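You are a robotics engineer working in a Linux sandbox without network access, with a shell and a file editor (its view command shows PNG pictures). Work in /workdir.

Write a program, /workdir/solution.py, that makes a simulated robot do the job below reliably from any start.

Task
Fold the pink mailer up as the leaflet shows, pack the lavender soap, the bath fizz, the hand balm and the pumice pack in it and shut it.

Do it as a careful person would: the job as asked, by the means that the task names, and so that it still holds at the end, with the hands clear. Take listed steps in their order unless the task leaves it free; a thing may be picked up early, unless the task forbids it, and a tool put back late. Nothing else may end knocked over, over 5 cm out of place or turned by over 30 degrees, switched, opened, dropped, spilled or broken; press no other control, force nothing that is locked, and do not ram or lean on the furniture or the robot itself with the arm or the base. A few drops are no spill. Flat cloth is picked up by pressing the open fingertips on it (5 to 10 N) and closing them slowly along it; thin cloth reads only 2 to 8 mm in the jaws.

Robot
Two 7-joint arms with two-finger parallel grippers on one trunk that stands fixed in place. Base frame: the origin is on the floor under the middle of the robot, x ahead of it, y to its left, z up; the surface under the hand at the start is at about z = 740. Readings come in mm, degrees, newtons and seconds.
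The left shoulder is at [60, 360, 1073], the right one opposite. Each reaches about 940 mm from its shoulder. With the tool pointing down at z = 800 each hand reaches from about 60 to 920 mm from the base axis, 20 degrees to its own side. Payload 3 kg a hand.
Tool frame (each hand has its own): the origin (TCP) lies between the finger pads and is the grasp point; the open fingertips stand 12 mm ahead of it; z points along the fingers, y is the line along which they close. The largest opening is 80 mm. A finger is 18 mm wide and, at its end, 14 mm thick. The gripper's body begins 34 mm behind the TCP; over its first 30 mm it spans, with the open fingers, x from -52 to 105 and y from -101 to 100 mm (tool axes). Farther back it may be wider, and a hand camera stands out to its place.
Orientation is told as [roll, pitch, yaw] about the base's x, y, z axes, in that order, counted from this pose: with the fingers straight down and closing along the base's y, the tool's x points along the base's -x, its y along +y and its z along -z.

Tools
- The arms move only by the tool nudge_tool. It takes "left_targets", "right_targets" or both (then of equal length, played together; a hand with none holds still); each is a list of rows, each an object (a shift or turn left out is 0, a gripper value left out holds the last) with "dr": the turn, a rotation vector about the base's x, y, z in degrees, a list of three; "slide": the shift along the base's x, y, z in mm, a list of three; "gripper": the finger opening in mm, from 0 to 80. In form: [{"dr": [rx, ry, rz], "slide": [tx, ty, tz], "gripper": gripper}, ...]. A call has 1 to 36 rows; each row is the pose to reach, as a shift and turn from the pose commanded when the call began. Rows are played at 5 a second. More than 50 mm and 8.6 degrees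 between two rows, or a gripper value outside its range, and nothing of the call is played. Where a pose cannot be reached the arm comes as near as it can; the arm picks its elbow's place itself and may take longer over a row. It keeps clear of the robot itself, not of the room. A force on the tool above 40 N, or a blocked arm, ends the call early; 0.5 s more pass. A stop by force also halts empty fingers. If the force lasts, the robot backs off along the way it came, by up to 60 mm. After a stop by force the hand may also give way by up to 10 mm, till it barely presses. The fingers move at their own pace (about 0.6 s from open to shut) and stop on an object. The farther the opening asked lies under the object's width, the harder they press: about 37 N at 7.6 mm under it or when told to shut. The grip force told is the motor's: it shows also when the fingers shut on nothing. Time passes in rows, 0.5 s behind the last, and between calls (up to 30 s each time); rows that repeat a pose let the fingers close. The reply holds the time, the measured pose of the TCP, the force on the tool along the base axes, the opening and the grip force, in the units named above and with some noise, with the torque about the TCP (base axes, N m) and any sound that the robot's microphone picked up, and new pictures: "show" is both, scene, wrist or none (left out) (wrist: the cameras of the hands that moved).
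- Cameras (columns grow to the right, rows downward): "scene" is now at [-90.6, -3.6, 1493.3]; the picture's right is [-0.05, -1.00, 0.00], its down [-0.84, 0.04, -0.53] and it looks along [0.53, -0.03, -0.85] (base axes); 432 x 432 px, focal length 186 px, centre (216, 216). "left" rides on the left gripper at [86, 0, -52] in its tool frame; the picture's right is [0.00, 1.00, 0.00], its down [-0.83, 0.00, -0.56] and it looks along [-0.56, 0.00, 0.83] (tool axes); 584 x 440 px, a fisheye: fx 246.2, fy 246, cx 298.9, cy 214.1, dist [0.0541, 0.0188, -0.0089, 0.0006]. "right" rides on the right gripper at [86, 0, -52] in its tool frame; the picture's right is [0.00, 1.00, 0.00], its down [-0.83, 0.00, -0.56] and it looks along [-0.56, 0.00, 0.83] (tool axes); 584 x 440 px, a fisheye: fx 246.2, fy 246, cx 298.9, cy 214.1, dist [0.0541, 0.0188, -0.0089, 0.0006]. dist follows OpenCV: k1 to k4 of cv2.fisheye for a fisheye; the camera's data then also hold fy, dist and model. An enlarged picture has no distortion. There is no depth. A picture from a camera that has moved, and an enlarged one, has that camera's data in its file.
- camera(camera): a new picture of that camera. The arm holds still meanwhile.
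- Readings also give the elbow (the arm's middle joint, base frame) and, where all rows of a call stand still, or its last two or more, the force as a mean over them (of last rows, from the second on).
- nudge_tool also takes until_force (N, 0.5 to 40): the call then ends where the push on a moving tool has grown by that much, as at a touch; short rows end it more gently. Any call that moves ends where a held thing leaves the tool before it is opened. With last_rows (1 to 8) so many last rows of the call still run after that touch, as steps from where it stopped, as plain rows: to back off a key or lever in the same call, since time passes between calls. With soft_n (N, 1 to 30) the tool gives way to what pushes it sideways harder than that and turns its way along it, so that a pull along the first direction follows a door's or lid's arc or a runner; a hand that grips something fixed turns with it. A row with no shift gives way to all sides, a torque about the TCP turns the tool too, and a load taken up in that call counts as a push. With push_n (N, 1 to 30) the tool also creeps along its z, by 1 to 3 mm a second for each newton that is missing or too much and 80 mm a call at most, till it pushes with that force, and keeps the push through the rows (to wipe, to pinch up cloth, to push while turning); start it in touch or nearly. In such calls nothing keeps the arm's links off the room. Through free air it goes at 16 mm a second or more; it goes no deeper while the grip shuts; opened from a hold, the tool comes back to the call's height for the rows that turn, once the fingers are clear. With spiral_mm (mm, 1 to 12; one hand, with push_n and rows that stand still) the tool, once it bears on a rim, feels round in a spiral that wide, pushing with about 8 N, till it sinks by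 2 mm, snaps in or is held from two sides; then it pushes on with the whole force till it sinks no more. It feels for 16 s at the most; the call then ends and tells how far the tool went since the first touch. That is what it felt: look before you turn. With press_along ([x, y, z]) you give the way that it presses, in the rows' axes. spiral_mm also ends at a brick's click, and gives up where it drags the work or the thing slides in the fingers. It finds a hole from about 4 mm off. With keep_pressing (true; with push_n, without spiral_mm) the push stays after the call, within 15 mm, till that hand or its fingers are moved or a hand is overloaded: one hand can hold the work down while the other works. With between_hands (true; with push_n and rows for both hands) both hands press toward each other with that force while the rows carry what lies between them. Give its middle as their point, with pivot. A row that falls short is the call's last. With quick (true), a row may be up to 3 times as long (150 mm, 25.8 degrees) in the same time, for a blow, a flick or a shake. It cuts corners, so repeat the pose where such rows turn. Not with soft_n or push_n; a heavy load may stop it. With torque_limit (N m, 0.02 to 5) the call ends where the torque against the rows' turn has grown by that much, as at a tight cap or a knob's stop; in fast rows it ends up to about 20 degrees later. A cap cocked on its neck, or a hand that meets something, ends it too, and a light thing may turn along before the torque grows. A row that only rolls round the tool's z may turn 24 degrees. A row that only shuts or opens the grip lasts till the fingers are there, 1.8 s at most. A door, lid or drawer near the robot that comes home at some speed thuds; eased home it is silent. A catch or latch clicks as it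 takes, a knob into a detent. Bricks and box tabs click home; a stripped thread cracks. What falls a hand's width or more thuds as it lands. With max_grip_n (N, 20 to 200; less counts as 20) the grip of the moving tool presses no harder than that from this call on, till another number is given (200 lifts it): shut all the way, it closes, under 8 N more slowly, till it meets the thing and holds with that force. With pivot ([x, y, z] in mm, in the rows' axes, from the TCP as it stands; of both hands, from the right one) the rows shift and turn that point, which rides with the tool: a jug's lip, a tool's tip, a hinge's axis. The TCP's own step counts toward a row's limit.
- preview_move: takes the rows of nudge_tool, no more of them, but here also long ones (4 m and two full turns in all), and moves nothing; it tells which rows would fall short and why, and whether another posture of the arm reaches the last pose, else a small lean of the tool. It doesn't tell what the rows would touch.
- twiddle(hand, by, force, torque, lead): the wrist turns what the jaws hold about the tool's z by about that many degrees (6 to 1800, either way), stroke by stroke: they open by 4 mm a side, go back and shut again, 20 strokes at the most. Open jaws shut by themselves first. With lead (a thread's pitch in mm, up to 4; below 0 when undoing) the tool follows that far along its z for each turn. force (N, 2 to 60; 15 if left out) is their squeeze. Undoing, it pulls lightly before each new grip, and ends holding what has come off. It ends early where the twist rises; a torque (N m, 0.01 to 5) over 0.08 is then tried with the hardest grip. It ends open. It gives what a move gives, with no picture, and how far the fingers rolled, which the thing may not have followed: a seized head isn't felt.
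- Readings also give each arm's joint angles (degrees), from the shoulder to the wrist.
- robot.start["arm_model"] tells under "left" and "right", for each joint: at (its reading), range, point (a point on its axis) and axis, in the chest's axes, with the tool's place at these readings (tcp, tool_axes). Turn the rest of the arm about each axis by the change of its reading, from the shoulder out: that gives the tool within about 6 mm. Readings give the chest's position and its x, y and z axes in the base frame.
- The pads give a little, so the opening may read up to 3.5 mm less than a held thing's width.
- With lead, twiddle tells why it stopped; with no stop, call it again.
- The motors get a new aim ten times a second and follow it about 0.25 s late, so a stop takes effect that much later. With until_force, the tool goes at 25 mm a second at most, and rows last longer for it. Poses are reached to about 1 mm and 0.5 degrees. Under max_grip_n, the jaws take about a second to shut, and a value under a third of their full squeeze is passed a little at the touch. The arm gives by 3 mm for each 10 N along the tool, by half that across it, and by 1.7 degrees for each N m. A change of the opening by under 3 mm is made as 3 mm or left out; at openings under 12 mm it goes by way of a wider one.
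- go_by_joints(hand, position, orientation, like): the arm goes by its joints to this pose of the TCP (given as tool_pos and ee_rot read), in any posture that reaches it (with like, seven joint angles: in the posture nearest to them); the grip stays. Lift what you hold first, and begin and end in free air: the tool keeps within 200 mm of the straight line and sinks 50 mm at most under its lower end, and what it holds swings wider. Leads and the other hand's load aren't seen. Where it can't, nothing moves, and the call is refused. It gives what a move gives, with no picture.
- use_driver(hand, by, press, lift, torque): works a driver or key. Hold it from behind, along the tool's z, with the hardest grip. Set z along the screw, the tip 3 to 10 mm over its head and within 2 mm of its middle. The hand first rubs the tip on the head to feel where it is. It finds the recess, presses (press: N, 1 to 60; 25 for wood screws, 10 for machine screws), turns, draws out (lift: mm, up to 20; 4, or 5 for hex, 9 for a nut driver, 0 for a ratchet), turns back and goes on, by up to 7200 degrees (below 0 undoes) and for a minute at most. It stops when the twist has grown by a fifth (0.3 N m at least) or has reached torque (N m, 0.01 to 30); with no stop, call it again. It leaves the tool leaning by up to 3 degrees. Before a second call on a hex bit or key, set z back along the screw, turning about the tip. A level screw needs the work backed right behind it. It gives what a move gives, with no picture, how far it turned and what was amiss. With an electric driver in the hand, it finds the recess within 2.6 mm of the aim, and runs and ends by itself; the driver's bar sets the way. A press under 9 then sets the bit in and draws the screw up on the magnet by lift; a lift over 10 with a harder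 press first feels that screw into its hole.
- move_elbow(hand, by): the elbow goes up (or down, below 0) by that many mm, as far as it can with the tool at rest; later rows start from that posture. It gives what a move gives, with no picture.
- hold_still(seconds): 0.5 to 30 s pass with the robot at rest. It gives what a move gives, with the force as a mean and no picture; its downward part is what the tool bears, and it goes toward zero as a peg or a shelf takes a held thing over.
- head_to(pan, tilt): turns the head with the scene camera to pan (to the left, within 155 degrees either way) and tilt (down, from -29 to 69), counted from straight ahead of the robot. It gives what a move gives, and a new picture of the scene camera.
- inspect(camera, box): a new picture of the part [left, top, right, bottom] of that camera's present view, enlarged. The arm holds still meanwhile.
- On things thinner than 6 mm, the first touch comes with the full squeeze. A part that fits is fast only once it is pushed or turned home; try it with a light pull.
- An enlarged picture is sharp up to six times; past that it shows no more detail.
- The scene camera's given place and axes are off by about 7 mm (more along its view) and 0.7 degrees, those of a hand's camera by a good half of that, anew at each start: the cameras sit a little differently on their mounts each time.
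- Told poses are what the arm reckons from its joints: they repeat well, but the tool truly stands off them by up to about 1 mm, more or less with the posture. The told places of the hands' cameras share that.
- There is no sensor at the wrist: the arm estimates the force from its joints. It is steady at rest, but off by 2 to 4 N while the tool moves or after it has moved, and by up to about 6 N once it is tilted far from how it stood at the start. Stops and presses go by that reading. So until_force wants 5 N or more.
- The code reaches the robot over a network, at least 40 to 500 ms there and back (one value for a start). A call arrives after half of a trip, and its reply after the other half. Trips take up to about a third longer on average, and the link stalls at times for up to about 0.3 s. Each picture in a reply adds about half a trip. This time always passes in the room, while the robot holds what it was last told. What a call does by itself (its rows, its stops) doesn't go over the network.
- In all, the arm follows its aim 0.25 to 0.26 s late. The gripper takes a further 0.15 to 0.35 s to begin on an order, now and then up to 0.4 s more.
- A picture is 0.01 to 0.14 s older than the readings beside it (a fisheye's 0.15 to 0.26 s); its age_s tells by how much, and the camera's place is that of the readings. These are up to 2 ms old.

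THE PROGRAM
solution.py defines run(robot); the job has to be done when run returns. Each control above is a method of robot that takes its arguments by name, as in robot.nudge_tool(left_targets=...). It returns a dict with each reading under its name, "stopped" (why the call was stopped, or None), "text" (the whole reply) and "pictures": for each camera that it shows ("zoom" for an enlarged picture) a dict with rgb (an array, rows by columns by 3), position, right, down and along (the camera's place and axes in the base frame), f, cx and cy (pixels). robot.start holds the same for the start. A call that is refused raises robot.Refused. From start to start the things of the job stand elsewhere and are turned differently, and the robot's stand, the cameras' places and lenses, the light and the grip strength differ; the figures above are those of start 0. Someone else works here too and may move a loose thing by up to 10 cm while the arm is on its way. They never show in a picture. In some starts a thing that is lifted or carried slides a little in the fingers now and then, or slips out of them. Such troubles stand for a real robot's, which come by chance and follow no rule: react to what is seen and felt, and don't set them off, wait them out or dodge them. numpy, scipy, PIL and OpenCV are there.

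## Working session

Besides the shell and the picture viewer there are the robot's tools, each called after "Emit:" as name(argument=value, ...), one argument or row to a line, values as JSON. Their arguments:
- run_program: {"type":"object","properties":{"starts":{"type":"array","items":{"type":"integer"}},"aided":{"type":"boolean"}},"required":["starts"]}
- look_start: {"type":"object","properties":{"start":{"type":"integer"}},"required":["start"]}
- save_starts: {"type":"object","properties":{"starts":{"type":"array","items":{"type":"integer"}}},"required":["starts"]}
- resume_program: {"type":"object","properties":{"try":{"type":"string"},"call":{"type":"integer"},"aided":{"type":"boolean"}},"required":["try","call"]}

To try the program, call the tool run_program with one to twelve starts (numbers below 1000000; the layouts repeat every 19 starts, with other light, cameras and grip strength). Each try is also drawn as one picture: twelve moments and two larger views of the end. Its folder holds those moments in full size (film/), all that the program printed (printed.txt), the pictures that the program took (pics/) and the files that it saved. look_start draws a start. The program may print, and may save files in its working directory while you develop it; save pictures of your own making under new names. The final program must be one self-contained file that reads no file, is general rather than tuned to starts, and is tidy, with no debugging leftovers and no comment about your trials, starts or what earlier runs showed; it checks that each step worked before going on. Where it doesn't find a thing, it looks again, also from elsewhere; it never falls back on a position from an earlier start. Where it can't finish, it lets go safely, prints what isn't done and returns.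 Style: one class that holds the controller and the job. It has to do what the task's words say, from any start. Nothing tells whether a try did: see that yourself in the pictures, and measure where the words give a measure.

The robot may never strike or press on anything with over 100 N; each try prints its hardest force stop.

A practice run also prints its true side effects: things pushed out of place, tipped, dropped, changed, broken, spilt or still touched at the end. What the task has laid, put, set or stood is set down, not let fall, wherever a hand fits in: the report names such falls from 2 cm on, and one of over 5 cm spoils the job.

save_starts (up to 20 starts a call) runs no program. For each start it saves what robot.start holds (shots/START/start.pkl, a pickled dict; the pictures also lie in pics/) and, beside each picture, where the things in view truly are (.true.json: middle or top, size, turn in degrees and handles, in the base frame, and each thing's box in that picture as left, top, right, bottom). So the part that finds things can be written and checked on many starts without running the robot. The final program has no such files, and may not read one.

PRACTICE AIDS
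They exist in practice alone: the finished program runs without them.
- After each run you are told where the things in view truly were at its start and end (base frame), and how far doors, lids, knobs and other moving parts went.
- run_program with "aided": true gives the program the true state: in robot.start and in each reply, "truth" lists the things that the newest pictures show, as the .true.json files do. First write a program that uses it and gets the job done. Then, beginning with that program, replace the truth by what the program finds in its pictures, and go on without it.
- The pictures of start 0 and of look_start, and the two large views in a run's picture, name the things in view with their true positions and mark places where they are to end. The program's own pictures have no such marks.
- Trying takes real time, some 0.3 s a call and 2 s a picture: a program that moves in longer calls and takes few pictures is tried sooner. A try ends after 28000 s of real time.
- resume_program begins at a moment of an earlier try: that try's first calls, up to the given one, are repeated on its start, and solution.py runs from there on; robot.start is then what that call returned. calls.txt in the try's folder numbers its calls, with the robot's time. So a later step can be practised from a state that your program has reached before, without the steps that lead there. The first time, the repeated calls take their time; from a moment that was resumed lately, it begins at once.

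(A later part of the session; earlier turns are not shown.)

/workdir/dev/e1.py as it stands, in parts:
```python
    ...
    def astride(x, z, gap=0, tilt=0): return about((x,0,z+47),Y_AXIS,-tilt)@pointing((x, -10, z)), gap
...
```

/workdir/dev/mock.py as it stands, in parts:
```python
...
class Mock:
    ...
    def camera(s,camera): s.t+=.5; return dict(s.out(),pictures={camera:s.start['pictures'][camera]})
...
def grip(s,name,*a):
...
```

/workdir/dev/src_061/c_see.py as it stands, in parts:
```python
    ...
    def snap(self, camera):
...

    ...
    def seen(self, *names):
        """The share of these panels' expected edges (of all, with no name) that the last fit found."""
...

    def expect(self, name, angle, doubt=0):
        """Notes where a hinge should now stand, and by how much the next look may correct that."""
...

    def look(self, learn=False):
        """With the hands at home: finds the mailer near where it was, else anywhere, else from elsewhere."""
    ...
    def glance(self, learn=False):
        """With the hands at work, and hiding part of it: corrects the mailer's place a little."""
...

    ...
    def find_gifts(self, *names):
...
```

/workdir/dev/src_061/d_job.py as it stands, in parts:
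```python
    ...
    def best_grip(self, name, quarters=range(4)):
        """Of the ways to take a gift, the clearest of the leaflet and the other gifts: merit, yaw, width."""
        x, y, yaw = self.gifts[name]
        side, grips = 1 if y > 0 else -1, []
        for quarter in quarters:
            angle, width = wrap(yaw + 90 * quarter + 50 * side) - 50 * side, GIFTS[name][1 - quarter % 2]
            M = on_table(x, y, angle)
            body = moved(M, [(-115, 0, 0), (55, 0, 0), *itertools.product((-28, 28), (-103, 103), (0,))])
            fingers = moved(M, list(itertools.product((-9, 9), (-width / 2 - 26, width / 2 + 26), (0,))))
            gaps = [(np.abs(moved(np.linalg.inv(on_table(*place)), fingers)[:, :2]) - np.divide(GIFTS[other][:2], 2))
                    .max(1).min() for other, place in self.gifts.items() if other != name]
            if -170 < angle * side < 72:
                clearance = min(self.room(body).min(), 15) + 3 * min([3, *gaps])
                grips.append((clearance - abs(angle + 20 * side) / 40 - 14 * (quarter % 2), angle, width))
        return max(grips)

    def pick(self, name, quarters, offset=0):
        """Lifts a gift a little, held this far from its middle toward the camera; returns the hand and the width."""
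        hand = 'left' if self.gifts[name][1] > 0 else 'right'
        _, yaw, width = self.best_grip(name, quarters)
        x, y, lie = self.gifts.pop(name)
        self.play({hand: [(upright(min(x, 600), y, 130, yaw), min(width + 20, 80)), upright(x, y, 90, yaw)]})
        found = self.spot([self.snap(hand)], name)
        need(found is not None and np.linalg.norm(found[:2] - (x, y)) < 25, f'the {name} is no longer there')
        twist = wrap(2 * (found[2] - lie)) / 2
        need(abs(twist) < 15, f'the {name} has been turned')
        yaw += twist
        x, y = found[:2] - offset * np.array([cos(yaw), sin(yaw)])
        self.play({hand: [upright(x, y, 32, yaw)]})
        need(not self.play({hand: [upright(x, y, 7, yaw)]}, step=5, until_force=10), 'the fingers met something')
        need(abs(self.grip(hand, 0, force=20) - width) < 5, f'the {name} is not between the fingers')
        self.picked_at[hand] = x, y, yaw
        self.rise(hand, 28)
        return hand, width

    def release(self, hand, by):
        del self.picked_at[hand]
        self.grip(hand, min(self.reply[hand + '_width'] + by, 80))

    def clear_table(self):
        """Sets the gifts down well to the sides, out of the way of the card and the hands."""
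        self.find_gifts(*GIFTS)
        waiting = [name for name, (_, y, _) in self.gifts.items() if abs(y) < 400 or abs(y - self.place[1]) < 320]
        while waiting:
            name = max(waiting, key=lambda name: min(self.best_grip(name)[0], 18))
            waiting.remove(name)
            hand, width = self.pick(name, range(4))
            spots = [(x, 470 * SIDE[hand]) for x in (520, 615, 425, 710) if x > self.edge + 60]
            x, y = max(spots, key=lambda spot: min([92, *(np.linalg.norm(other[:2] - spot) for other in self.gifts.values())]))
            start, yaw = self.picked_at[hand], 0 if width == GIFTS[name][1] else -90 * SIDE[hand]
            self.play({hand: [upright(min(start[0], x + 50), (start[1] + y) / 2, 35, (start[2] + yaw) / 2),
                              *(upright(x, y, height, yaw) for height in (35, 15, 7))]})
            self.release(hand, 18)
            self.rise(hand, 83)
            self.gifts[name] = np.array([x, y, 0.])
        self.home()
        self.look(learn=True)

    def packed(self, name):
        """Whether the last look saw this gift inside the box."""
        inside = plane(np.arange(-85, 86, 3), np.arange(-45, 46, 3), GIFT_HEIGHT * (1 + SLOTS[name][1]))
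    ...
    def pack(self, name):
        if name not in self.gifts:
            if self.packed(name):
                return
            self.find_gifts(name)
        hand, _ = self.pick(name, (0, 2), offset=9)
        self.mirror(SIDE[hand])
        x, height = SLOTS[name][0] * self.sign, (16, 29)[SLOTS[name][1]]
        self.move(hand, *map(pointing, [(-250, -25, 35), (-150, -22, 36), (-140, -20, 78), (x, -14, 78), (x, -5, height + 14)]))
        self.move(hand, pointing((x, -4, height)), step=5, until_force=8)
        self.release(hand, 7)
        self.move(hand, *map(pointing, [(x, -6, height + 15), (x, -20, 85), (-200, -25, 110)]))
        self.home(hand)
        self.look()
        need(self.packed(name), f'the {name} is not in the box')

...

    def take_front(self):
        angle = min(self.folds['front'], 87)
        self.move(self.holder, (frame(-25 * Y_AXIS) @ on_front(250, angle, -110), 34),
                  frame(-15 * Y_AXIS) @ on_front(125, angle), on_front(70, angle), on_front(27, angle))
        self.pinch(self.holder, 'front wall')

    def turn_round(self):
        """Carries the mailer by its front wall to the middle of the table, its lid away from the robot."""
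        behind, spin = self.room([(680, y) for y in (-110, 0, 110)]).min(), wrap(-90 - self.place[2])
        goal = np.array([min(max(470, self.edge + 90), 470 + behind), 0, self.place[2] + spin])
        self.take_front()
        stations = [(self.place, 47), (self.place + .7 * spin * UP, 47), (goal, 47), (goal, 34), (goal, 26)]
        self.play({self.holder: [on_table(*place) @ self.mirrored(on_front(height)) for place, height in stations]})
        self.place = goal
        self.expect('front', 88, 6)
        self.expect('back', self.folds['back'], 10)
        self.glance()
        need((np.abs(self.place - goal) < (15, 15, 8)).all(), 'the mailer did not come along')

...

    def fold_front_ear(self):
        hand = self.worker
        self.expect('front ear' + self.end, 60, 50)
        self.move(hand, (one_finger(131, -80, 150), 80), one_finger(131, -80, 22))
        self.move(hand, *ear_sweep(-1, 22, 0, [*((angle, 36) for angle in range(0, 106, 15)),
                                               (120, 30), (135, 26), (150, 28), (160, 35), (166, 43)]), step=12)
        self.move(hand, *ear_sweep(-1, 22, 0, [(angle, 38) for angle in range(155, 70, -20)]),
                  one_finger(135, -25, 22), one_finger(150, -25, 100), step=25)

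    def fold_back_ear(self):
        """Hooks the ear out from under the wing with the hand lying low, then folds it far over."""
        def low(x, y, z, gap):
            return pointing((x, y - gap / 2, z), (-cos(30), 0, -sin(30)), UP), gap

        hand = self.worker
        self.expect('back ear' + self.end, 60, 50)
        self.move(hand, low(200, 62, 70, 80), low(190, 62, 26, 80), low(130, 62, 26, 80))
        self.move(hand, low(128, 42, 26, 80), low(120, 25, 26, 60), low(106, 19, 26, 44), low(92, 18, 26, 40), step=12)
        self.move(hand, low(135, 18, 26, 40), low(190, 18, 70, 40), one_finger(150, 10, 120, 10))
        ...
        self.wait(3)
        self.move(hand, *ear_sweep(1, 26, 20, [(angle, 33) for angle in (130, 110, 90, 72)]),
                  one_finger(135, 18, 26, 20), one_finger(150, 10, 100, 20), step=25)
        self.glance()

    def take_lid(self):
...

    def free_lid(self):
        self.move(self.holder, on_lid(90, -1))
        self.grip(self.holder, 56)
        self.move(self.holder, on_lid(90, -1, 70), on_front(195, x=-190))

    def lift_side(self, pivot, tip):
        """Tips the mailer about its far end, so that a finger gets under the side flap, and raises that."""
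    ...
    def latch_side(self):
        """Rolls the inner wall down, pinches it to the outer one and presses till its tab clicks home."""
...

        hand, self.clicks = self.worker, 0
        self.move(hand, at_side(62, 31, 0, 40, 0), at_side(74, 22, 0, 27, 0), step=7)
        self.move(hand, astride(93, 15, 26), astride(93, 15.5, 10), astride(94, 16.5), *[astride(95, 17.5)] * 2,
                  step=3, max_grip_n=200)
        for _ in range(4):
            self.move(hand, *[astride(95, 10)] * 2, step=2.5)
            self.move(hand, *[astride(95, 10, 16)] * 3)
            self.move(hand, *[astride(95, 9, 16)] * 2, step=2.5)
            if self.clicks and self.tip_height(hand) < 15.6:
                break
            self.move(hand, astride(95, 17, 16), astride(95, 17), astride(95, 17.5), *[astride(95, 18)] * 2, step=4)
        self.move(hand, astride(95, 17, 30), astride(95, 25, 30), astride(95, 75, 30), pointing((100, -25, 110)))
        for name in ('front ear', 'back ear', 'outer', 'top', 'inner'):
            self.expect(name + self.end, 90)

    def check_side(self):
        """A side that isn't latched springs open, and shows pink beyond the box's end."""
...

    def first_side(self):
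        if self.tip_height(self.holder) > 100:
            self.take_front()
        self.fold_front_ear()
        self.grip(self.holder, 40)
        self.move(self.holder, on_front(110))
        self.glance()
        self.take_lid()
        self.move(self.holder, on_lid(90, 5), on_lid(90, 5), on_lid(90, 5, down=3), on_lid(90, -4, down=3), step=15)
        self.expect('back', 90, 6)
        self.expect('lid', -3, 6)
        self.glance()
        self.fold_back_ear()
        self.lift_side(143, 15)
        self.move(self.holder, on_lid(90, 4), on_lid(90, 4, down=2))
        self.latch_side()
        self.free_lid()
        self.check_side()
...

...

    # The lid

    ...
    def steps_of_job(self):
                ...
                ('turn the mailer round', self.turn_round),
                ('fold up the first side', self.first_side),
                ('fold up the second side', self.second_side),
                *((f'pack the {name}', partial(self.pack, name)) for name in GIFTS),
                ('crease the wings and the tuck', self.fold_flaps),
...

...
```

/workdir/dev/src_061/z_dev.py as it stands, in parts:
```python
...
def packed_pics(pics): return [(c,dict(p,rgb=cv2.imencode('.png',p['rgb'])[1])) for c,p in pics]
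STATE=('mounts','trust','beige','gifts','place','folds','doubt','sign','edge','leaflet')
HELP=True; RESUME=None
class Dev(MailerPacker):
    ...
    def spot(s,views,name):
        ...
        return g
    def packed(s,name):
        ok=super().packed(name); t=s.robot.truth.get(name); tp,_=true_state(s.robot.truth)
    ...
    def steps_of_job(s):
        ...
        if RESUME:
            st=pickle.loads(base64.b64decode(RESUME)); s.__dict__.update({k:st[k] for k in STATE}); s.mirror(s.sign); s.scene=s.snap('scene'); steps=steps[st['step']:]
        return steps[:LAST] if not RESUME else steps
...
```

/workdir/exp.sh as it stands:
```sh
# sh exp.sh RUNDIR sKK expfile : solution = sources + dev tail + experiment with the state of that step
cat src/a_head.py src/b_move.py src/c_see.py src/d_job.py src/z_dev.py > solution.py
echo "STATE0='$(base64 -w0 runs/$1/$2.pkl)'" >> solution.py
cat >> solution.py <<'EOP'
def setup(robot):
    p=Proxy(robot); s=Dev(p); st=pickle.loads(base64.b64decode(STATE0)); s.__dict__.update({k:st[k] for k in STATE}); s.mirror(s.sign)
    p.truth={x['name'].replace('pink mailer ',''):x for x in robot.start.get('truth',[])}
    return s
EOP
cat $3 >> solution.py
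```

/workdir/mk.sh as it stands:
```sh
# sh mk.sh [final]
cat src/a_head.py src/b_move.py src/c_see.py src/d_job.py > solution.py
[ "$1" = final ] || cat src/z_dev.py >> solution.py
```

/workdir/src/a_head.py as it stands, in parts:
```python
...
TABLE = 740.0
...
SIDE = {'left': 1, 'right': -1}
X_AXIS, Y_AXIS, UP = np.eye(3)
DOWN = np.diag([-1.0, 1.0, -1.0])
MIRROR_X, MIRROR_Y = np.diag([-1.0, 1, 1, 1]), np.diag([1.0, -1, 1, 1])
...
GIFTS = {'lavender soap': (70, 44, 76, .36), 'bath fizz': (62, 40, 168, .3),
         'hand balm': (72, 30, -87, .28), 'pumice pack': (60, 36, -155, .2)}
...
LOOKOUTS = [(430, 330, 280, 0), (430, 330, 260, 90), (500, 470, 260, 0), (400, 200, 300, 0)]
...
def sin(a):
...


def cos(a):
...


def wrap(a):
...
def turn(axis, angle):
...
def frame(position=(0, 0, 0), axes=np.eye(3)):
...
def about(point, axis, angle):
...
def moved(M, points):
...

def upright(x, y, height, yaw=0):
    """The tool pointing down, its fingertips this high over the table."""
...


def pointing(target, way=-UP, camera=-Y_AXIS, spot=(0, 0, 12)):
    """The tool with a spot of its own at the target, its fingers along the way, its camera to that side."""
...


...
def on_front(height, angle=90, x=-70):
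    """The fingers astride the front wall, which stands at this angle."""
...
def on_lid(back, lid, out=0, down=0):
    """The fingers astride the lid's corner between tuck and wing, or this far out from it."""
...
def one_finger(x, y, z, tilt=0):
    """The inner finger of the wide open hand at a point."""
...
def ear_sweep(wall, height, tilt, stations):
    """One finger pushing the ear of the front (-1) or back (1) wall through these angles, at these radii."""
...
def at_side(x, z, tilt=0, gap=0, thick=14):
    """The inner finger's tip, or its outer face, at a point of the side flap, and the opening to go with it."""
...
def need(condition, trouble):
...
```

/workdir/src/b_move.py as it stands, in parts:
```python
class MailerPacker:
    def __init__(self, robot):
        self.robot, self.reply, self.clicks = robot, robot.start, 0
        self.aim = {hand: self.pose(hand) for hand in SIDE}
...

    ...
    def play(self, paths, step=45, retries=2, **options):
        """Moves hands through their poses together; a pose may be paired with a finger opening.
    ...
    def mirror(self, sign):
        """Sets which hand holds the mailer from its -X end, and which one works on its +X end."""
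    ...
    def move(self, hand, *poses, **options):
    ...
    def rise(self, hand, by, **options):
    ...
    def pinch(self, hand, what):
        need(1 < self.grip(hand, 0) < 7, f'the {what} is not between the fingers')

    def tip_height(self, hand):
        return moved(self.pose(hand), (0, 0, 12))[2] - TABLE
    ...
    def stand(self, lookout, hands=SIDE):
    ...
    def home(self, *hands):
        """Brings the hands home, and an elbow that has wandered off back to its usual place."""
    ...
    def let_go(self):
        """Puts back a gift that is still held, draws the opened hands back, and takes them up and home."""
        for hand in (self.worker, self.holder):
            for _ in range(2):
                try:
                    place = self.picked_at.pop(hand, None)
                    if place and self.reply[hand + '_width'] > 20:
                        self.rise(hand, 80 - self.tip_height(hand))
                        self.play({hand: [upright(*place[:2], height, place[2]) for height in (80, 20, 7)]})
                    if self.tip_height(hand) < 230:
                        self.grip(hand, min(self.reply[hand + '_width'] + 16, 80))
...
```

```bash
cd /workdir; python3 - <<'EOF'
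def sub(p,old,new,n=1):
    s=open(p).read(); assert s.count(old)>=1,(p,old); assert n==0 or s.count(old)==n,(p,old,s.count(old)); open(p,'w').write(s.replace(old,new))
def between(p,a,b,new):
    s=open(p).read(); i=s.index(a); j=s.index(b,i); open(p,'w').write(s[:i]+new+s[j:])
A,B,C,D=['src/%s.py'%n for n in('a_head','b_move','c_see','d_job')]
between(A,'def upright(','def pointing(','''def upright(x, y, height, yaw=0, lean=0):
    """The tool pointing down, its fingertips this high over the table; it may lean away from its camera."""
    return frame((x, y, TABLE + height), turn(UP, yaw) @ turn(Y_AXIS, lean) @ DOWN) @ frame((0, 0, -12))


def elbow_room(x, y, yaw):
    """The lean that spares the arm folding up too tightly here, and the wrist's distance from the shoulder with it."""
    out, way = np.array([x, y]) - SHOULDER * (1, np.sign(y)), np.array([cos(yaw), sin(yaw)])
    lean = np.copysign(np.clip((350 - np.linalg.norm(out)) / 3, 0, 25), out @ way)
    return lean, np.linalg.norm(out + 219 * sin(lean) * way)


''')
sub(A,"X_AXIS, Y_AXIS, UP = np.eye(3)\n","SHOULDER = np.array([60, 360])\nX_AXIS, Y_AXIS, UP = np.eye(3)\n")
sub(D,"""                grips.append((clearance - abs(angle + 20 * side) / 40 - 14 * (quarter % 2), angle, width))
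""","""                strain = abs(angle + 20 * side) / 40 + max(300 - elbow_room(x, y, angle)[1], 0)
                grips.append((clearance - strain - 14 * (quarter % 2), angle, width))
""")
between(D,"        x, y, lie = self.gifts.pop(name)","    def packed(",'''        x, y, lie = self.gifts.pop(name)
        lean, _ = elbow_room(x, y, yaw)
        self.play({hand: [(upright(min(x, 600), y, 130, yaw, lean), min(width + 20, 80)), upright(x, y, 90, yaw, lean)]})
        found = self.spot([self.snap(hand)], name)
        need(found is not None and np.linalg.norm(found[:2] - (x, y)) < 25, f'the {name} is no longer there')
        twist = wrap(2 * (found[2] - lie)) / 2
        need(abs(twist) < 15, f'the {name} has been turned')
        yaw += twist
        taking = upright(*found[:2] - offset * np.array([cos(yaw), sin(yaw)]), 7 + abs(lean) / 15, yaw, lean)
        self.play({hand: [frame(25 * UP) @ taking]})
        need(not self.play({hand: [taking]}, step=5, until_force=10), 'the fingers met something')
        need(abs(self.grip(hand, 0, force=20) - width) < 5, f'the {name} is not between the fingers')
        self.picked_at[hand] = taking
        self.rise(hand, 28)
        return hand, yaw, width

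    def release(self, hand, by):
        del self.picked_at[hand]
        self.grip(hand, min(self.reply[hand + '_width'] + by, 80))

    def set_aside(self, name):
        """Moves a gift well to the side, where it lies lengthwise and within easy reach."""
        hand, yaw, width = self.pick(name, range(4))
        spots = [(x, 470 * SIDE[hand]) for x in (520, 615, 425, 710) if x > self.edge + 60]
        x, y = max(spots, key=lambda spot: min([92, *(np.linalg.norm(gift[:2] - spot) for gift in self.gifts.values())]))
        start, spin = self.picked_at[hand], (0 if width == GIFTS[name][1] else -90 * SIDE[hand]) - yaw
        a, b, _ = moved(start, (0, 0, 12))

        def carried(x, y, lift, spin):
            return frame((x - a, y - b, lift)) @ about((a, b, 0), UP, spin) @ start

        self.play({hand: [carried(min(a, x + 50), (b + y) / 2, 28, spin / 2),
                          *(carried(x, y, lift, spin) for lift in (28, 8, 0))]})
        self.release(hand, 18)
        self.rise(hand, 83)
        self.gifts[name] = np.array([x, y, 0.])

    def clear_table(self):
        """Gets the gifts out of the way of the card and the hands."""
        self.find_gifts(*GIFTS)
        waiting = [name for name, (x, y, _) in self.gifts.items()
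                   if x < 410 or abs(y) < 400 or abs(y - self.place[1]) < 320]
        while waiting:
            name = max(waiting, key=lambda name: min(self.best_grip(name)[0], 18))
            waiting.remove(name)
            self.set_aside(name)
        self.home()
        self.look(learn=True)

''')
sub(D,"""        hand, _ = self.pick(name, (0, 2), offset=9)
""","""        if elbow_room(*self.gifts[name])[0]:
            self.set_aside(name)
        hand, *_ = self.pick(name, (0, 2), offset=9)
""")
sub(D,"returns the hand and the width.","returns hand, yaw and width.")
sub(B,"""                    if place and self.reply[hand + '_width'] > 20:
                        self.rise(hand, 80 - self.tip_height(hand))
                        self.play({hand: [upright(*place[:2], height, place[2]) for height in (80, 20, 7)]})
""","""                    if place is not None and self.reply[hand + '_width'] > 20:
                        self.rise(hand, 80 - self.tip_height(hand))
                        self.play({hand: [frame(lift * UP) @ place for lift in (73, 13, 0)]})
""")
sub(B,"""        for hand in (self.worker, self.holder):
""","""        self.held = None
        for hand in (self.worker, self.holder):
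""")
sub(B,"self.robot, self.reply, self.clicks = robot, robot.start, 0","self.robot, self.reply, self.clicks, self.held = robot, robot.start, 0, None")
sub(B,"""        need(1 < self.grip(hand, 0) < 7, f'the {what} is not between the fingers')
""","""        need(1 < self.grip(hand, 0) < 7, f'the {what} is not between the fingers')
        self.held = what
""")
between(D,"    def take_front(self):","    def turn_round(",'''    def take_front(self):
        if self.held != 'front wall':
            angle = min(self.folds['front'], 87)
            self.move(self.holder, (frame(-25 * Y_AXIS) @ on_front(250, angle, -110), 34),
                      frame(-15 * Y_AXIS) @ on_front(125, angle), on_front(70, angle), on_front(27, angle))
            self.pinch(self.holder, 'front wall')

    def free_front(self):
        self.grip(self.holder, 36)
        self.held = None
        self.move(self.holder, on_front(115))

''')
sub(D,"""        self.take_front()
        stations =""","""        self.stand(LOOKOUTS[2], [self.worker])
        self.take_front()
        stations =""")
sub(D,"""        self.expect('back', self.folds['back'], 10)
        self.glance()""","""        self.expect('back', self.folds['back'], 10)
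        self.home(self.worker)
        self.glance()""")
between(D,"    def fold_front_ear(self):","    def fold_back_ear(",'''    def check_ear(self, name):
        self.glance()
        need(self.folds[name] > 60 or self.seen(name) < .4, f'the {name[:-1]} has sprung back')
        self.expect(name, 85, 6)

    def fold_front_ear(self):
        hand = self.worker
        if not self.held:
            self.take_front()
            self.glance()
        self.expect('front ear' + self.end, 60, 50)
        self.move(hand, (one_finger(131, -80, 150), 80), one_finger(131, -80, 22))
        self.move(hand, *ear_sweep(-1, 22, 0, [*((angle, 36) for angle in range(0, 106, 15)),
                                               (120, 30), (135, 26), (150, 28), (160, 35), (166, 43)]), step=12)
        self.move(hand, *ear_sweep(-1, 22, 0, [(angle, 38) for angle in range(155, 70, -20)]),
                  one_finger(135, -25, 22), one_finger(150, -25, 100), step=25)
        self.check_ear('front ear' + self.end)

''')
sub(D,'''    def fold_back_ear(self):
        """Hooks the ear out from under the wing with the hand lying low, then folds it far over."""''','''    def fold_back_ear(self, steady):
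        """Hooks the ear out from under the wing with the hand lying low, then folds it far over."""''')
sub(D,"""        hand = self.worker
        self.expect('back ear' + self.end, 60, 50)""","""        hand = self.worker
        steady()
        self.expect('back ear' + self.end, 60, 50)""")
sub(D,"""one_finger(150, 10, 100, 20), step=25)
        self.glance()
""","""one_finger(150, 10, 100, 20), step=25)
        self.check_ear('back ear' + self.end)
""")
sub(D,"""    def free_lid(self):
        self.move(self.holder, on_lid(90, -1))
        self.grip(self.holder, 56)
""",'''    def steady_lid(self):
        """Holds the lid, and the back wall with it, upright."""
        if self.held == 'front wall':
            self.free_front()
            self.glance()
        if not self.held:
            self.take_lid()
            self.move(self.holder, on_lid(90, 5), on_lid(90, 5), on_lid(90, 5, down=3), on_lid(90, -4, down=3), step=15)
            self.expect('back', 90, 6)
            self.expect('lid', -3, 6)
            self.glance()

    def free_lid(self):
        self.move(self.holder, on_lid(90, -1))
        self.grip(self.holder, 56)
        self.held = None
''')
between(D,"        hand, self.clicks = self.worker, 0","    def check_side(",'''        hand, self.clicks = self.worker, 0
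        self.move(hand, at_side(62, 31, 0, 40, 0), at_side(74, 22, 0, 27, 0), step=7)
        self.move(hand, astride(93, 15, 26), astride(93, 15.5, 10), astride(94, 16.5), *[astride(95, 17.5)] * 2,
                  step=3, max_grip_n=200)
        for depth in (7, 6, 5, 5):
            self.move(hand, astride(95, 17.5), *[astride(95, depth)] * 3, step=2.5, max_grip_n=20)
            self.move(hand, *[astride(95, depth, 16)] * 3)
            self.move(hand, *[astride(95, 9, 16)] * 2, step=2.5)
            if self.clicks and self.tip_height(hand) < 15.6:
                break
            self.move(hand, astride(95, 17, 16), astride(95, 17), *[astride(95, 18)] * 3, step=4, max_grip_n=200)
        self.move(hand, astride(95, 17, 30), astride(95, 25, 30), astride(95, 75, 30), pointing((100, -25, 110)))
        for name in ('front ear', 'back ear', 'outer', 'top', 'inner'):
            self.expect(name + self.end, 90)

''')
between(D,"    def first_side(self):","    # The lid",'''    def first_side(self):
        self.steady_lid()
        self.lift_side(143, 15)
        self.move(self.holder, on_lid(90, 4), on_lid(90, 4, down=2))
        self.latch_side()
        self.free_lid()
        self.check_side()
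        self.mirror(-self.sign)

    def second_side(self):
        self.take_front()
        self.lift_side(100, 17)
        self.latch_side()
        self.free_front()
        self.check_side()

''')
sub(D,"""                ('fold up the first side', self.first_side),
                ('fold up the second side', self.second_side),
""","""                ('fold in the first front ear', self.fold_front_ear),
                ('fold in the first back ear', partial(self.fold_back_ear, self.steady_lid)),
                ('fold up the first side', self.first_side),
                ('fold in the second front ear', self.fold_front_ear),
                ('fold in the second back ear', partial(self.fold_back_ear, self.take_front)),
                ('fold up the second side', self.second_side),
""")
sub('src/z_dev.py',"'sign','edge'","'sign','held','edge'")
sub('src/z_dev.py',"s.__dict__.update({k:st[k] for k in STATE})","s.__dict__.update({k:st[k] for k in STATE if k in st})")
sub('exp.sh',"{k:st[k] for k in STATE}","{k:st[k] for k in STATE if k in st}")
EOF
sh mk.sh; cat dev/mock.py | head -50; python3 dev/mock.py 2>&1 | tail
```

```text
"""Dry run: kinematic only; vision stubbed; checks row limits and counts time."""
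import sys,os,pickle,runpy,numpy as np,io,contextlib,tempfile
from scipy.spatial.transform import Rotation as Rot
class Refused(Exception): pass
class Mock:
    Refused=Refused
    def __init__(s):
        s.start=pickle.load(open('/workdir/shots/11/start.pkl','rb')); s.t=0; s.calls=0; s.r=dict(s.start); s.r['stopped']=None; s.r['text']='time'; s.w=3
    def out(s): s.calls+=1; s.r['time']=s.t; return dict(s.r)
    def nudge_tool(s,**k):
        n=0; s.r['stopped']=None; s.r['text']='time'
        for h in ('left','right'):
            rows=k.get(h+'_targets')
            if not rows: continue
            assert 1<=len(rows)<=36; n=len(rows); p,R=np.zeros(3),Rot.identity()
            for i,r in enumerate(rows):
                q,Q=np.array(r['slide']),Rot.from_rotvec(r['dr'],degrees=True)
                assert np.linalg.norm(q-p)<=50 and np.degrees((Q*R.inv()).magnitude())<=8.6,'row %d %s %s'%(i,q-p,np.degrees((Q*R.inv()).magnitude()))
                p,R=q,Q
                if 'gripper' in r: assert 0<=r['gripper']<=80; s.r[h+'_width']=max(r['gripper'],s.w if k.get('max_grip_n')==20 else 3)
            if k.get('until_force') in(6,14,20): p=p*(.5 if k['until_force']==6 else .1); s.r['stopped']=s.r['text']='as was asked'
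            s.r[h+'_tool_pos']=(s.r[h+'_tool_pos']+p).round(2).tolist()
            s.r[h+'_ee_rot']=(R*Rot.from_euler('xyz',s.r[h+'_ee_rot'],degrees=True)).as_euler('xyz',degrees=True).tolist()
        s.t+=.2*n+.8; return s.out()
    def camera(s,camera): s.t+=.5; return dict(s.out(),pictures={camera:s.start['pictures'][camera]})
    def inspect(s,camera,box): assert min(box)>=0 and max(box)<=432; s.t+=.5; return dict(s.out(),pictures={'zoom':s.start['pictures'][camera]})
    def head_to(s,**k): return s.camera('scene')
    def hold_still(s,seconds): s.t+=seconds; return s.out()
    def __getattr__(s,n): return lambda **k: s.out()
os.chdir(tempfile.mkdtemp()); G={}; exec(compile(open('/workdir/solution.py').read(),'solution.py','exec'),G); C=G['MailerPacker']; m=Mock()
real_fit=C.fit; real_grip=C.best_grip
def fit(s,reach,least,learn):
    if not s.gifts and not s.folds: return real_fit(s,reach,least,learn)
    p=s.place; f=dict(s.folds); real_fit(s,reach,2,False); s.place=p; s.folds=f
    for k,v in dict(front=85,back=78,tuck=55).items():
        if s.doubt.get(k,0)>20: s.folds[k]=v
    for k in ('wing+','wing-'):
        if k in s.doubt: s.folds[k]=100
    if s.doubt.get('lid',0)>20: s.folds['lid']=90
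    s.doubt={k:min(d,6) for k,d in s.doubt.items()}; return True
def grip(s,name,*a):
    r=real_grip(s,name,*a); m.w=r[2]; m.last=s.gifts[name]; return r
real_spot=C.spot
C.fit=fit; C.best_grip=grip; C.spot=lambda s,v,n: real_spot(s,v,n) if len(v)>1 else m.last; real_packed=C.packed; C.packed=lambda s,n: real_packed(s,n) or True
real_check=C.check_side
def check(s):
    try: real_check(s)
    except RuntimeError: pass
C.check_side=check
G['run'](m); print('mock: %d calls, %.0f s'%(m.calls,m.t))
Could not shut the lid: the lid is not down
Could not shut the lid: the lid is not down
Could not shut the lid: the lid is not down
Could not shut the lid: the lid is not down
Not done: shut the lid
t=621
mock: 358 calls, 621 s
```

```bash
cd /workdir; ls; wc -l src/*.py solution.py; cat mk.sh; ls runs | tail -20
```

```text
__pycache__
dev
exp.sh
mk.sh
pics
runs
shots
solution.py
src
start0
survey.py
   286 src/a_head.py
   151 src/b_move.py
   266 src/c_see.py
   532 src/d_job.py
    94 src/z_dev.py
  1329 solution.py
  2658 total
# sh mk.sh [final]
cat src/a_head.py src/b_move.py src/c_see.py src/d_job.py > solution.py
[ "$1" = final ] || cat src/z_dev.py >> solution.py
060_start11
061_start0
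061_start1
061_start10
061_start13
061_start14
061_start16
061_start18
061_start2
061_start3
061_start4
061_start5
061_start8
062_start5
063_start5
064_start5
065_start5
066_start5
067_start5
068_start5
```

```bash
cd /workdir; cat src/a_head.py src/b_move.py
```

```text
"""Folds the pink mailer, packs the four gifts into it and shuts it.

Lengths are in mm, angles in degrees. The mailer's frame has its origin on the table under the
middle of the base, X along the front wall and Y toward the lid. Most steps are written for one
side and mirrored in X for the other.
"""
import itertools
import re
from functools import partial

import cv2
import numpy as np
from scipy.ndimage import maximum_filter1d
from scipy.spatial.transform import Rotation

TABLE = 740.0
HALF = 1.4  # half the card's thickness
SIDE = {'left': 1, 'right': -1}
SHOULDER = np.array([60, 360])
X_AXIS, Y_AXIS, UP = np.eye(3)
DOWN = np.diag([-1.0, 1.0, -1.0])
MIRROR_X, MIRROR_Y = np.diag([-1.0, 1, 1, 1]), np.diag([1.0, -1, 1, 1])

# name: length, width, hue and least strength of its colour against the table's
GIFTS = {'lavender soap': (70, 44, 76, .36), 'bath fizz': (62, 40, 168, .3),
         'hand balm': (72, 30, -87, .28), 'pumice pack': (60, 36, -155, .2)}
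GIFT_HEIGHT = 18
# name: X of its place in the box, and its layer
SLOTS = {'lavender soap': (-34, 0), 'bath fizz': (34, 0), 'hand balm': (-34, 1), 'pumice pack': (34, 1)}

# x, y (to the hand's own side), height and inward turn of the places to look from; the first is home.
LOOKOUTS = [(430, 330, 280, 0), (430, 330, 260, 90), (500, 470, 260, 0), (400, 200, 300, 0)]
HOME_POSTURE = [5, -25, 0, 148, 0, 57, 5]

# A camera's error: shift (mm) and turn (mrad) in its own axes, and how far pink bleeds over an edge (px).
MOUNT_DOUBT = {'scene': (6, 6, 11, 10, 10, 10, .5), 'left': (4, 4, 6, 6, 6, 6, .5), 'right': (4, 4, 6, 6, 6, 6, .5)}
WOBBLE = {'scene': (0, 0, 0, .1, .1, 0, .1), 'left': (.4, .4, .4, 2, 2, 2, .15), 'right': (.4, .4, .4, 2, 2, 2, .15)}


def sin(a):
    return np.sin(np.radians(a))


def cos(a):
    return np.cos(np.radians(a))


def wrap(a):
    return (a + 180) % 360 - 180


def unit(v):
    v = np.asarray(v, float)
    return v / (np.linalg.norm(v, axis=-1, keepdims=True) + 1e-12)


def turn(axis, angle):
    return Rotation.from_rotvec(unit(axis) * angle, degrees=True).as_matrix()


def frame(position=(0, 0, 0), axes=np.eye(3)):
    M = np.eye(4)
    M[:3, 3], M[:3, :3] = position, axes
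    return M


def about(point, axis, angle):
    R = turn(axis, angle)
    return frame(point - R @ np.asarray(point, float), R)


def on_table(x, y, yaw):
    return frame((x, y, TABLE), turn(UP, yaw))


def moved(M, points):
    return np.asarray(points, float) @ M[:3, :3].T + M[:3, 3]


def upright(x, y, height, yaw=0, lean=0):
    """The tool pointing down, its fingertips this high over the table; it may lean away from its camera."""
    return frame((x, y, TABLE + height), turn(UP, yaw) @ turn(Y_AXIS, lean) @ DOWN) @ frame((0, 0, -12))


def elbow_room(x, y, yaw):
    """The lean that spares the arm folding up too tightly here, and the wrist's distance from the shoulder with it."""
    out, way = np.array([x, y]) - SHOULDER * (1, np.sign(y)), np.array([cos(yaw), sin(yaw)])
    lean = np.copysign(np.clip((350 - np.linalg.norm(out)) / 3, 0, 25), out @ way)
    return lean, np.linalg.norm(out + 219 * sin(lean) * way)


def pointing(target, way=-UP, camera=-Y_AXIS, spot=(0, 0, 12)):
    """The tool with a spot of its own at the target, its fingers along the way, its camera to that side."""
    z = unit(way)
    x = unit(camera - z * (z @ camera))
    axes = np.c_[x, np.cross(z, x), z]
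    return frame(target - axes @ spot, axes)


def leaning(x, y, z, tilt, facing=1, spot=(-7.5, 0, 11.5)):
    """The fingers' edge at a point, set to push along Y (or against it), the hand leaning back from it."""
    return pointing((x, y, z), (0, facing * sin(tilt), -cos(tilt)), -facing * Y_AXIS, spot)


def on_front(height, angle=90, x=-70):
    """The fingers astride the front wall, which stands at this angle."""
    return about((0, -51.6, HALF), X_AXIS, 90 - angle) @ pointing((x, -51.6, height), camera=-X_AXIS)


def on_lid(back, lid, out=0, down=0):
    """The fingers astride the lid's corner between tuck and wing, or this far out from it."""
    way = np.array([cos(37), -sin(37), 0])
    return (frame(-down * UP) @ about((0, 51.6, HALF), X_AXIS, back) @ about((0, 109.4, HALF), X_AXIS, lid)
            @ pointing((-72, 195, HALF) - out * way, way, np.cross(way, UP)))


def on_wing(x, y, z=108):
    """The fingers reaching in from the mailer's end, to either side of the upright lid."""
    return pointing((x, y, z), (-cos(20), 0, -sin(20)), -UP)


def one_finger(x, y, z, tilt=0):
    """The inner finger of the wide open hand at a point."""
    return pointing((x, y, z), (0, sin(tilt), -cos(tilt)), spot=(0, 47, 12))


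def ear_sweep(wall, height, tilt, stations):
    """One finger pushing the ear of the front (-1) or back (1) wall through these angles, at these radii."""
    poses = []
    for angle, radius in stations:
        normal = np.array([-sin(angle), cos(angle)])
        x, y = radius * np.array([cos(angle), sin(angle)]) - HALF * normal - np.clip(4 * normal, -1, 1) * (7, 9)
        poses.append(one_finger(94.9 + x, wall * (51.6 - y), height, tilt))
    return poses


def at_side(x, z, tilt=0, gap=0, thick=14):
    """The inner finger's tip, or its outer face, at a point of the side flap, and the opening to go with it."""
    return pointing((x, -10, z), (-sin(tilt), 0, -cos(tilt)), spot=(0, gap / 2 + thick, 12)), gap


def blend(start, end, hand, count):
    """Poses from start to end, with the wrist turning the way that keeps it within its range."""
    ends, middle = [], -85 * SIDE[hand]
    for M in (start, end):
        axis = np.cross(-UP, M[:3, 2])
        lean = unit(axis) * np.arctan2(np.linalg.norm(axis), -M[2, 2])
        level = Rotation.from_rotvec(-lean).as_matrix() @ M[:3, :3] @ DOWN
        ends.append([*M[:3, 3], *lean, middle + wrap(np.degrees(np.arctan2(level[1, 0], level[0, 0])) - middle)])
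    return [frame(v[:3], Rotation.from_rotvec(v[3:6]).as_matrix() @ turn(UP, v[6]) @ DOWN)
            for v in np.linspace(*ends, count + 1)[1:]]


def difference(start, end):
    """The shift and the turn (a rotation vector) from one pose to another."""
    return end[:3, 3] - start[:3, 3], Rotation.from_matrix(end[:3, :3] @ start[:3, :3].T).as_rotvec(degrees=True)


def rows_needed(start, end, hand, step):
    poses = [start] + blend(start, end, hand, 8)
    shift, angle = np.max([np.linalg.norm(difference(a, b), axis=1) for a, b in zip(poses, poses[1:])], 0)
    return int(np.ceil(max(8 * shift / step, angle, 1) - 1e-6))


def need(condition, trouble):
    if not condition:
        raise RuntimeError(trouble)


def blank():
    """The flat card. name: (parent, outline, kinds of its edges); the first edge is the panel's hinge.

    An edge is a fold (f), a cut (c), a cut with a notch or tab in its middle (n), or never seen (-).
    """
    half = {
        'outer': ('base', [(98.3, 53.7), (98.3, -53.7), (156.3, -53.7), (156.3, 53.7)], 'fcfc'),
        'top': ('outer*', [(156.3, 51), (156.3, -51), (163, -51), (163, 51)], 'f-f-'),
        'inner': ('top*', [(163, 49.3), (163, -49.3), (220.7, -46.7), (220.7, 46.7)], 'fcnc'),
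        'front ear': ('front', [(94.9, -55.5), (94.9, -108.4), (118.5, -106.1), (143.5, -91.8), (143.5, -55.5)], 'fcccc'),
        'back ear': ('back', [(94.9, 108.9), (94.9, 55.5), (143.5, 55.5), (143.5, 91.8), (118.5, 106.5)], 'fcccc'),
        'wing': ('lid', [(86.9, 204.3), (86.9, 113), (104, 117), (112, 123), (125, 137), (137, 155.5), (137, 186.9)],
                 'fcccccc')}
    panels = {
        'base': (None, [(-98.3, -51.6), (98.3, -51.6), (98.3, 51.6), (-98.3, 51.6)], '----'),
        'front': ('base', [(95.5, -51.6), (-95.5, -51.6), (-95.5, -109.9), (95.5, -109.9)], 'ffnf'),
        'back': ('base', [(-95.5, 51.6), (95.5, 51.6), (95.5, 109.4), (-95.5, 109.4)], 'ff-f'),
        'lid': ('back', [(-88, 109.4), (88, 109.4), (88, 209.1), (-88, 209.1)], 'ffff'),
        'tuck': ('lid', [(-83.7, 209.1), (83.7, 209.1), (83.7, 241), (80.7, 251.6), (72.7, 259.6), (62, 262.6),
                         (-62, 262.6), (-72.7, 259.6), (-80.7, 251.6), (-83.7, 241)], 'fccccccccc')}
    for name, (parent, outline, kinds) in half.items():
        panels[name + '+'] = parent.replace('*', '+'), outline, kinds
        outline = [(-x, y) for x, y in outline[1::-1] + outline[:1:-1]]
        panels[name + '-'] = parent.replace('*', '-'), outline, kinds[0] + kinds[:0:-1]
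    return {name: (parent, np.c_[outline, np.full(len(outline), HALF)], kinds)
            for name, (parent, outline, kinds) in panels.items()}


PANELS = blank()
NAMES = list(PANELS)


def edge_samples(step=7):
    """Points along the card's edges: panel number, place, direction of the edge, whether it is cut."""
    rows = []
    for k, (_, outline, kinds) in enumerate(PANELS.values()):
        for a, b, kind in zip(outline, np.roll(outline, -1, 0), kinds):
            length = np.linalg.norm(b - a)
            count = max(int(length / step), 1)
            rows += [(k, a + (b - a) * t, unit(b - a), kind != 'f') for t in (np.arange(count) + .5) / count
                     if kind != '-' and not (kind == 'n' and abs(t - .5) * length < 15)]
    return [np.array(column) for column in zip(*rows)]


EDGE_PANEL, EDGE_POINT, EDGE_WAY, EDGE_CUT = edge_samples()


def carried_by(name):
    """Numbers of the panels that turn with this panel's hinge."""
    return [NAMES.index(name)] + [k for child in NAMES if PANELS[child][0] == name for k in carried_by(child)]


def unfold(place, folds):
    """Each panel's move from the flat card to the base frame."""
    frames = {}
    for name, (parent, outline, _) in PANELS.items():
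        frames[name] = frames[parent] if parent else on_table(*place)
        if folds.get(name):
            frames[name] = frames[name] @ about(outline[0], outline[1] - outline[0], folds[name])
    return np.array(list(frames.values()))


def first_hit(frames, eye, points):
    """How far beyond each point the ray from the eye first meets the card."""
    nearest = np.full(len(points), np.inf)
    for M, (_, outline, _) in zip(frames, PANELS.values()):
        start, ray = (eye - M[:3, 3]) @ M[:3, :3], unit(points - eye) @ M[:3, :3]
        reach = (HALF - start[2]) / (ray[:, 2] + 1e-9)
        spot = start[:2] + reach[:, None] * ray[:, :2]
        normals = (np.roll(outline, -1, 0) - outline)[:, 1::-1] * [1, -1]
        inside = (spot @ normals.T <= (normals * outline[:, :2]).sum(1)).all(1) & (reach > 0)
        nearest = np.where(inside, np.minimum(nearest, reach), nearest)
    return nearest - np.linalg.norm(points - eye, axis=1)


def project(view, points):
    """Pixels of base-frame points; view['error'] is the camera's shift (mm) and turn (mrad) on its mount."""
    p = (points - view['position']) @ view['axes'].T - view['error'][:3]
    x, y, z = np.moveaxis(p + np.cross(view['error'][3:6] / 1000, p), -1, 0)
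    if view.get('model') == 'fisheye':
        radius = np.hypot(x, y) + 1e-9
        angle = np.minimum(np.arctan2(radius, z), 1.6)
        scale = angle * np.polyval([*view['dist'][::-1], 1], angle ** 2) / radius
    else:
        scale = 1 / np.maximum(z, 1)
    return np.stack([view['cx'] + view['f'] * x * scale, view['cy'] + view.get('fy', view['f']) * y * scale], -1) - .5


def eye_of(view):
    return view['position'] + view['error'][:3] @ view['axes']


def sample(image, pixels, outside=0):
    shape, pixels = pixels.shape[:-1], pixels.astype(np.float32).reshape(len(pixels), -1, 2)
    values = cv2.remap(image, pixels, None, cv2.INTER_LINEAR, borderValue=(outside,) * 4)
    return values.reshape(shape + image.shape[2:])


def plane(xs, ys, z=TABLE):
    return np.stack([*np.meshgrid(xs, ys, indexing='ij'), np.full((len(xs), len(ys)), z)], -1)


def chroma(rgb):
    logs = np.log(rgb.astype(np.float32) + 6)
    return np.stack([logs[..., 0] - logs[..., 1], logs[..., 2] - logs[..., 1], logs[..., 1]], -1)


def rays_of(view, pixels):
    """The inverse of project: the direction that each pixel looks in."""
    xy = (pixels + .5 - (view['cx'], view['cy'])) / (view['f'], view.get('fy', view['f']))
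    radius = np.linalg.norm(xy, axis=1, keepdims=True)
    angle = np.arctan(radius)
    if view.get('model') == 'fisheye':
        angles = np.linspace(0, 1.6, 161)
        angle = np.interp(radius, angles * np.polyval([*view['dist'][::-1], 1], angles ** 2), angles)
    rays = np.c_[unit(xy) * np.sin(angle), np.cos(angle)]
    return (rays - np.cross(view['error'][3:6] / 1000, rays)) @ view['axes']


class MailerPacker:
    def __init__(self, robot):
        self.robot, self.reply, self.clicks, self.held = robot, robot.start, 0, None
        self.aim = {hand: self.pose(hand) for hand in SIDE}
        self.mounts = {camera: np.zeros(7) for camera in MOUNT_DOUBT}
        self.trust = np.diag(1 / np.ravel(list(MOUNT_DOUBT.values())) ** 2)
        self.beige, self.gifts, self.picked_at = {}, {}, {}
        self.place, self.folds, self.doubt = np.zeros(3), {}, {}
        self.mirror(1)

    # Moving

    def pose(self, hand):
        rotation = Rotation.from_euler('xyz', self.reply[hand + '_ee_rot'], degrees=True)
        return frame(self.reply[hand + '_tool_pos'], rotation.as_matrix() @ DOWN)

    def play(self, paths, step=45, retries=2, **options):
        """Moves hands through their poses together; a pose may be paired with a finger opening.

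        Returns whether a touch that was asked for ended the move. The move goes on after a passing
        jolt, and after a fold has given way between moving fingers. Any other stop is an error.
        """
        rows = {hand: [(self.aim[hand], None)] for hand in paths}
        for stations in zip(*paths.values()):
            goals = {hand: goal if isinstance(goal, tuple) else (goal, rows[hand][-1][1])
                     for hand, goal in zip(paths, stations)}
            count = max(rows_needed(rows[hand][-1][0], goal, hand, step) for hand, (goal, _) in goals.items())
            for hand, (goal, opening) in goals.items():
                rows[hand] += [(pose, opening) for pose in blend(rows[hand][-1][0], goal, hand, count)]
        idle = {hand: [aim] for hand, aim in self.aim.items() if hand not in paths}
        for first in range(1, max(map(len, rows.values())), 36):
            stop = self.send({hand: rows[hand][first:first + 36] for hand in rows}, options)
            if stop:
                jolt = 'passed its limit' in stop and 'other arm' not in stop
                if 'as was asked' in stop or jolt and 'until_force' in options:
                    return True
                where = re.search(r'row (\d+) \((\w+) hand', stop)
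                need(where and retries, stop)
                rest = {hand: rows[hand][min(first + int(where[1]), len(rows[hand])) - 1:] for hand in rows}
                need(jolt or 'left the tool' in stop and where[2] in rest and rest[where[2]][0][1] is not None, stop)
                if idle:
                    self.play(idle, step=2, retries=0)
                return self.play(rest, step, retries - 1, **options)
        return False

    def send(self, rows, options):
        """Plays one call's rows, and returns why it was stopped, if it was."""
        targets = {hand + '_targets': [] for hand in rows}
        for hand in rows:
            for pose, opening in rows[hand]:
                slide, dr = np.round(difference(self.aim[hand], pose), 3).tolist()
                targets[hand + '_targets'].append(
                    dict(slide=slide, dr=dr, **({} if opening is None else {'gripper': float(opening)})))
        self.reply = self.robot.nudge_tool(**targets, **options)
        text = self.reply['text']
        self.clicks += text.count('click')
        stops = [line for line in text.splitlines() if 'commanded pose' in line]
        if stops or self.reply['stopped']:
            self.aim = {hand: self.pose(hand) for hand in SIDE}
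            return ' '.join(stops) or self.reply['stopped']
        short = [hand for hand in rows if hand + ' hand out of reach' in text]
        self.aim.update({hand: self.pose(hand) if hand in short else rows[hand][-1][0] for hand in rows})
        for hand in short:
            miss = np.linalg.norm(difference(self.aim[hand], rows[hand][-1][0]), axis=1)
            need(miss.max() < 8, f'the {hand} hand could not reach its pose')
        return None

    def mirror(self, sign):
        """Sets which hand holds the mailer from its -X end, and which one works on its +X end."""
        self.sign, self.end = sign, '+' if sign > 0 else '-'
        self.holder, self.worker = list(SIDE)[::sign]

    def mirrored(self, pose):
        return pose if self.sign > 0 else MIRROR_X @ pose @ MIRROR_Y

    def local(self, pose):
        return self.mirrored(np.linalg.inv(on_table(*self.place)) @ pose)

    def together(self, paths, **options):
        """As play, for poses in the mailer's frame."""
        def placed(pose):
            if isinstance(pose, tuple):
                return placed(pose[0]), pose[1]
            return on_table(*self.place) @ self.mirrored(pose)
        return self.play({hand: [placed(pose) for pose in path] for hand, path in paths.items()}, **options)

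    def slip(self, by):
        """Notes that the mailer has been pushed this far toward its lid."""
        self.place = self.place + by * np.array([-sin(self.place[2]), cos(self.place[2]), 0])

    def move(self, hand, *poses, **options):
        return self.together({hand: poses}, **options)

    def rise(self, hand, by, **options):
        return self.play({hand: [frame(by * UP) @ self.aim[hand]]}, **options)

    def grip(self, hand, opening, force=200):
        self.play({hand: [(self.aim[hand], opening)]}, max_grip_n=force)
        return self.reply[hand + '_width']

    def pinch(self, hand, what):
        need(1 < self.grip(hand, 0) < 7, f'the {what} is not between the fingers')
        self.held = what

    def tip_height(self, hand):
        return moved(self.pose(hand), (0, 0, 12))[2] - TABLE

    def touch(self, hand):
        """Lowers the hand till it touches, and returns its fingertips' height there."""
        for _ in range(3):
            touched = self.rise(hand, -6 - self.tip_height(hand), step=1.5, until_force=6)
            if self.tip_height(hand) < 9:
                break
        need(touched, 'the table was not felt')
        return self.tip_height(hand)

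    def wait(self, seconds):
        self.reply = self.robot.hold_still(seconds=seconds)

    def stand(self, lookout, hands=SIDE):
        x, y, height, inward = lookout
        self.play({hand: [upright(x, y * SIDE[hand], height, -inward * SIDE[hand])] for hand in hands})

    def home(self, *hands):
        """Brings the hands home, and an elbow that has wandered off back to its usual place."""
        self.stand(LOOKOUTS[0], hands or SIDE)
        for hand in hands or SIDE:
            if abs(self.reply[hand + '_joint angles'][2]) > 30:
                self.reply = self.robot.go_by_joints(hand=hand, position=self.aim[hand][:3, 3].tolist(),
                                                     orientation=[0, 0, 0], like=HOME_POSTURE)

    def let_go(self):
        """Puts back a gift that is still held, draws the opened hands back, and takes them up and home."""
        self.held = None
        for hand in (self.worker, self.holder):
            for _ in range(2):
                try:
                    place = self.picked_at.pop(hand, None)
                    if place is not None and self.reply[hand + '_width'] > 20:
                        self.rise(hand, 80 - self.tip_height(hand))
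                        self.play({hand: [frame(lift * UP) @ place for lift in (73, 13, 0)]})
                    if self.tip_height(hand) < 230:
                        self.grip(hand, min(self.reply[hand + '_width'] + 16, 80))
                        self.play({hand: [self.aim[hand] @ frame((0, 0, -55))]}, step=15)
                        self.play({hand: [frame((0, 25 * SIDE[hand], 240 - self.tip_height(hand))) @ self.aim[hand]]})
                    self.home(hand)
                    break
                except (RuntimeError, self.robot.Refused):
                    continue
```

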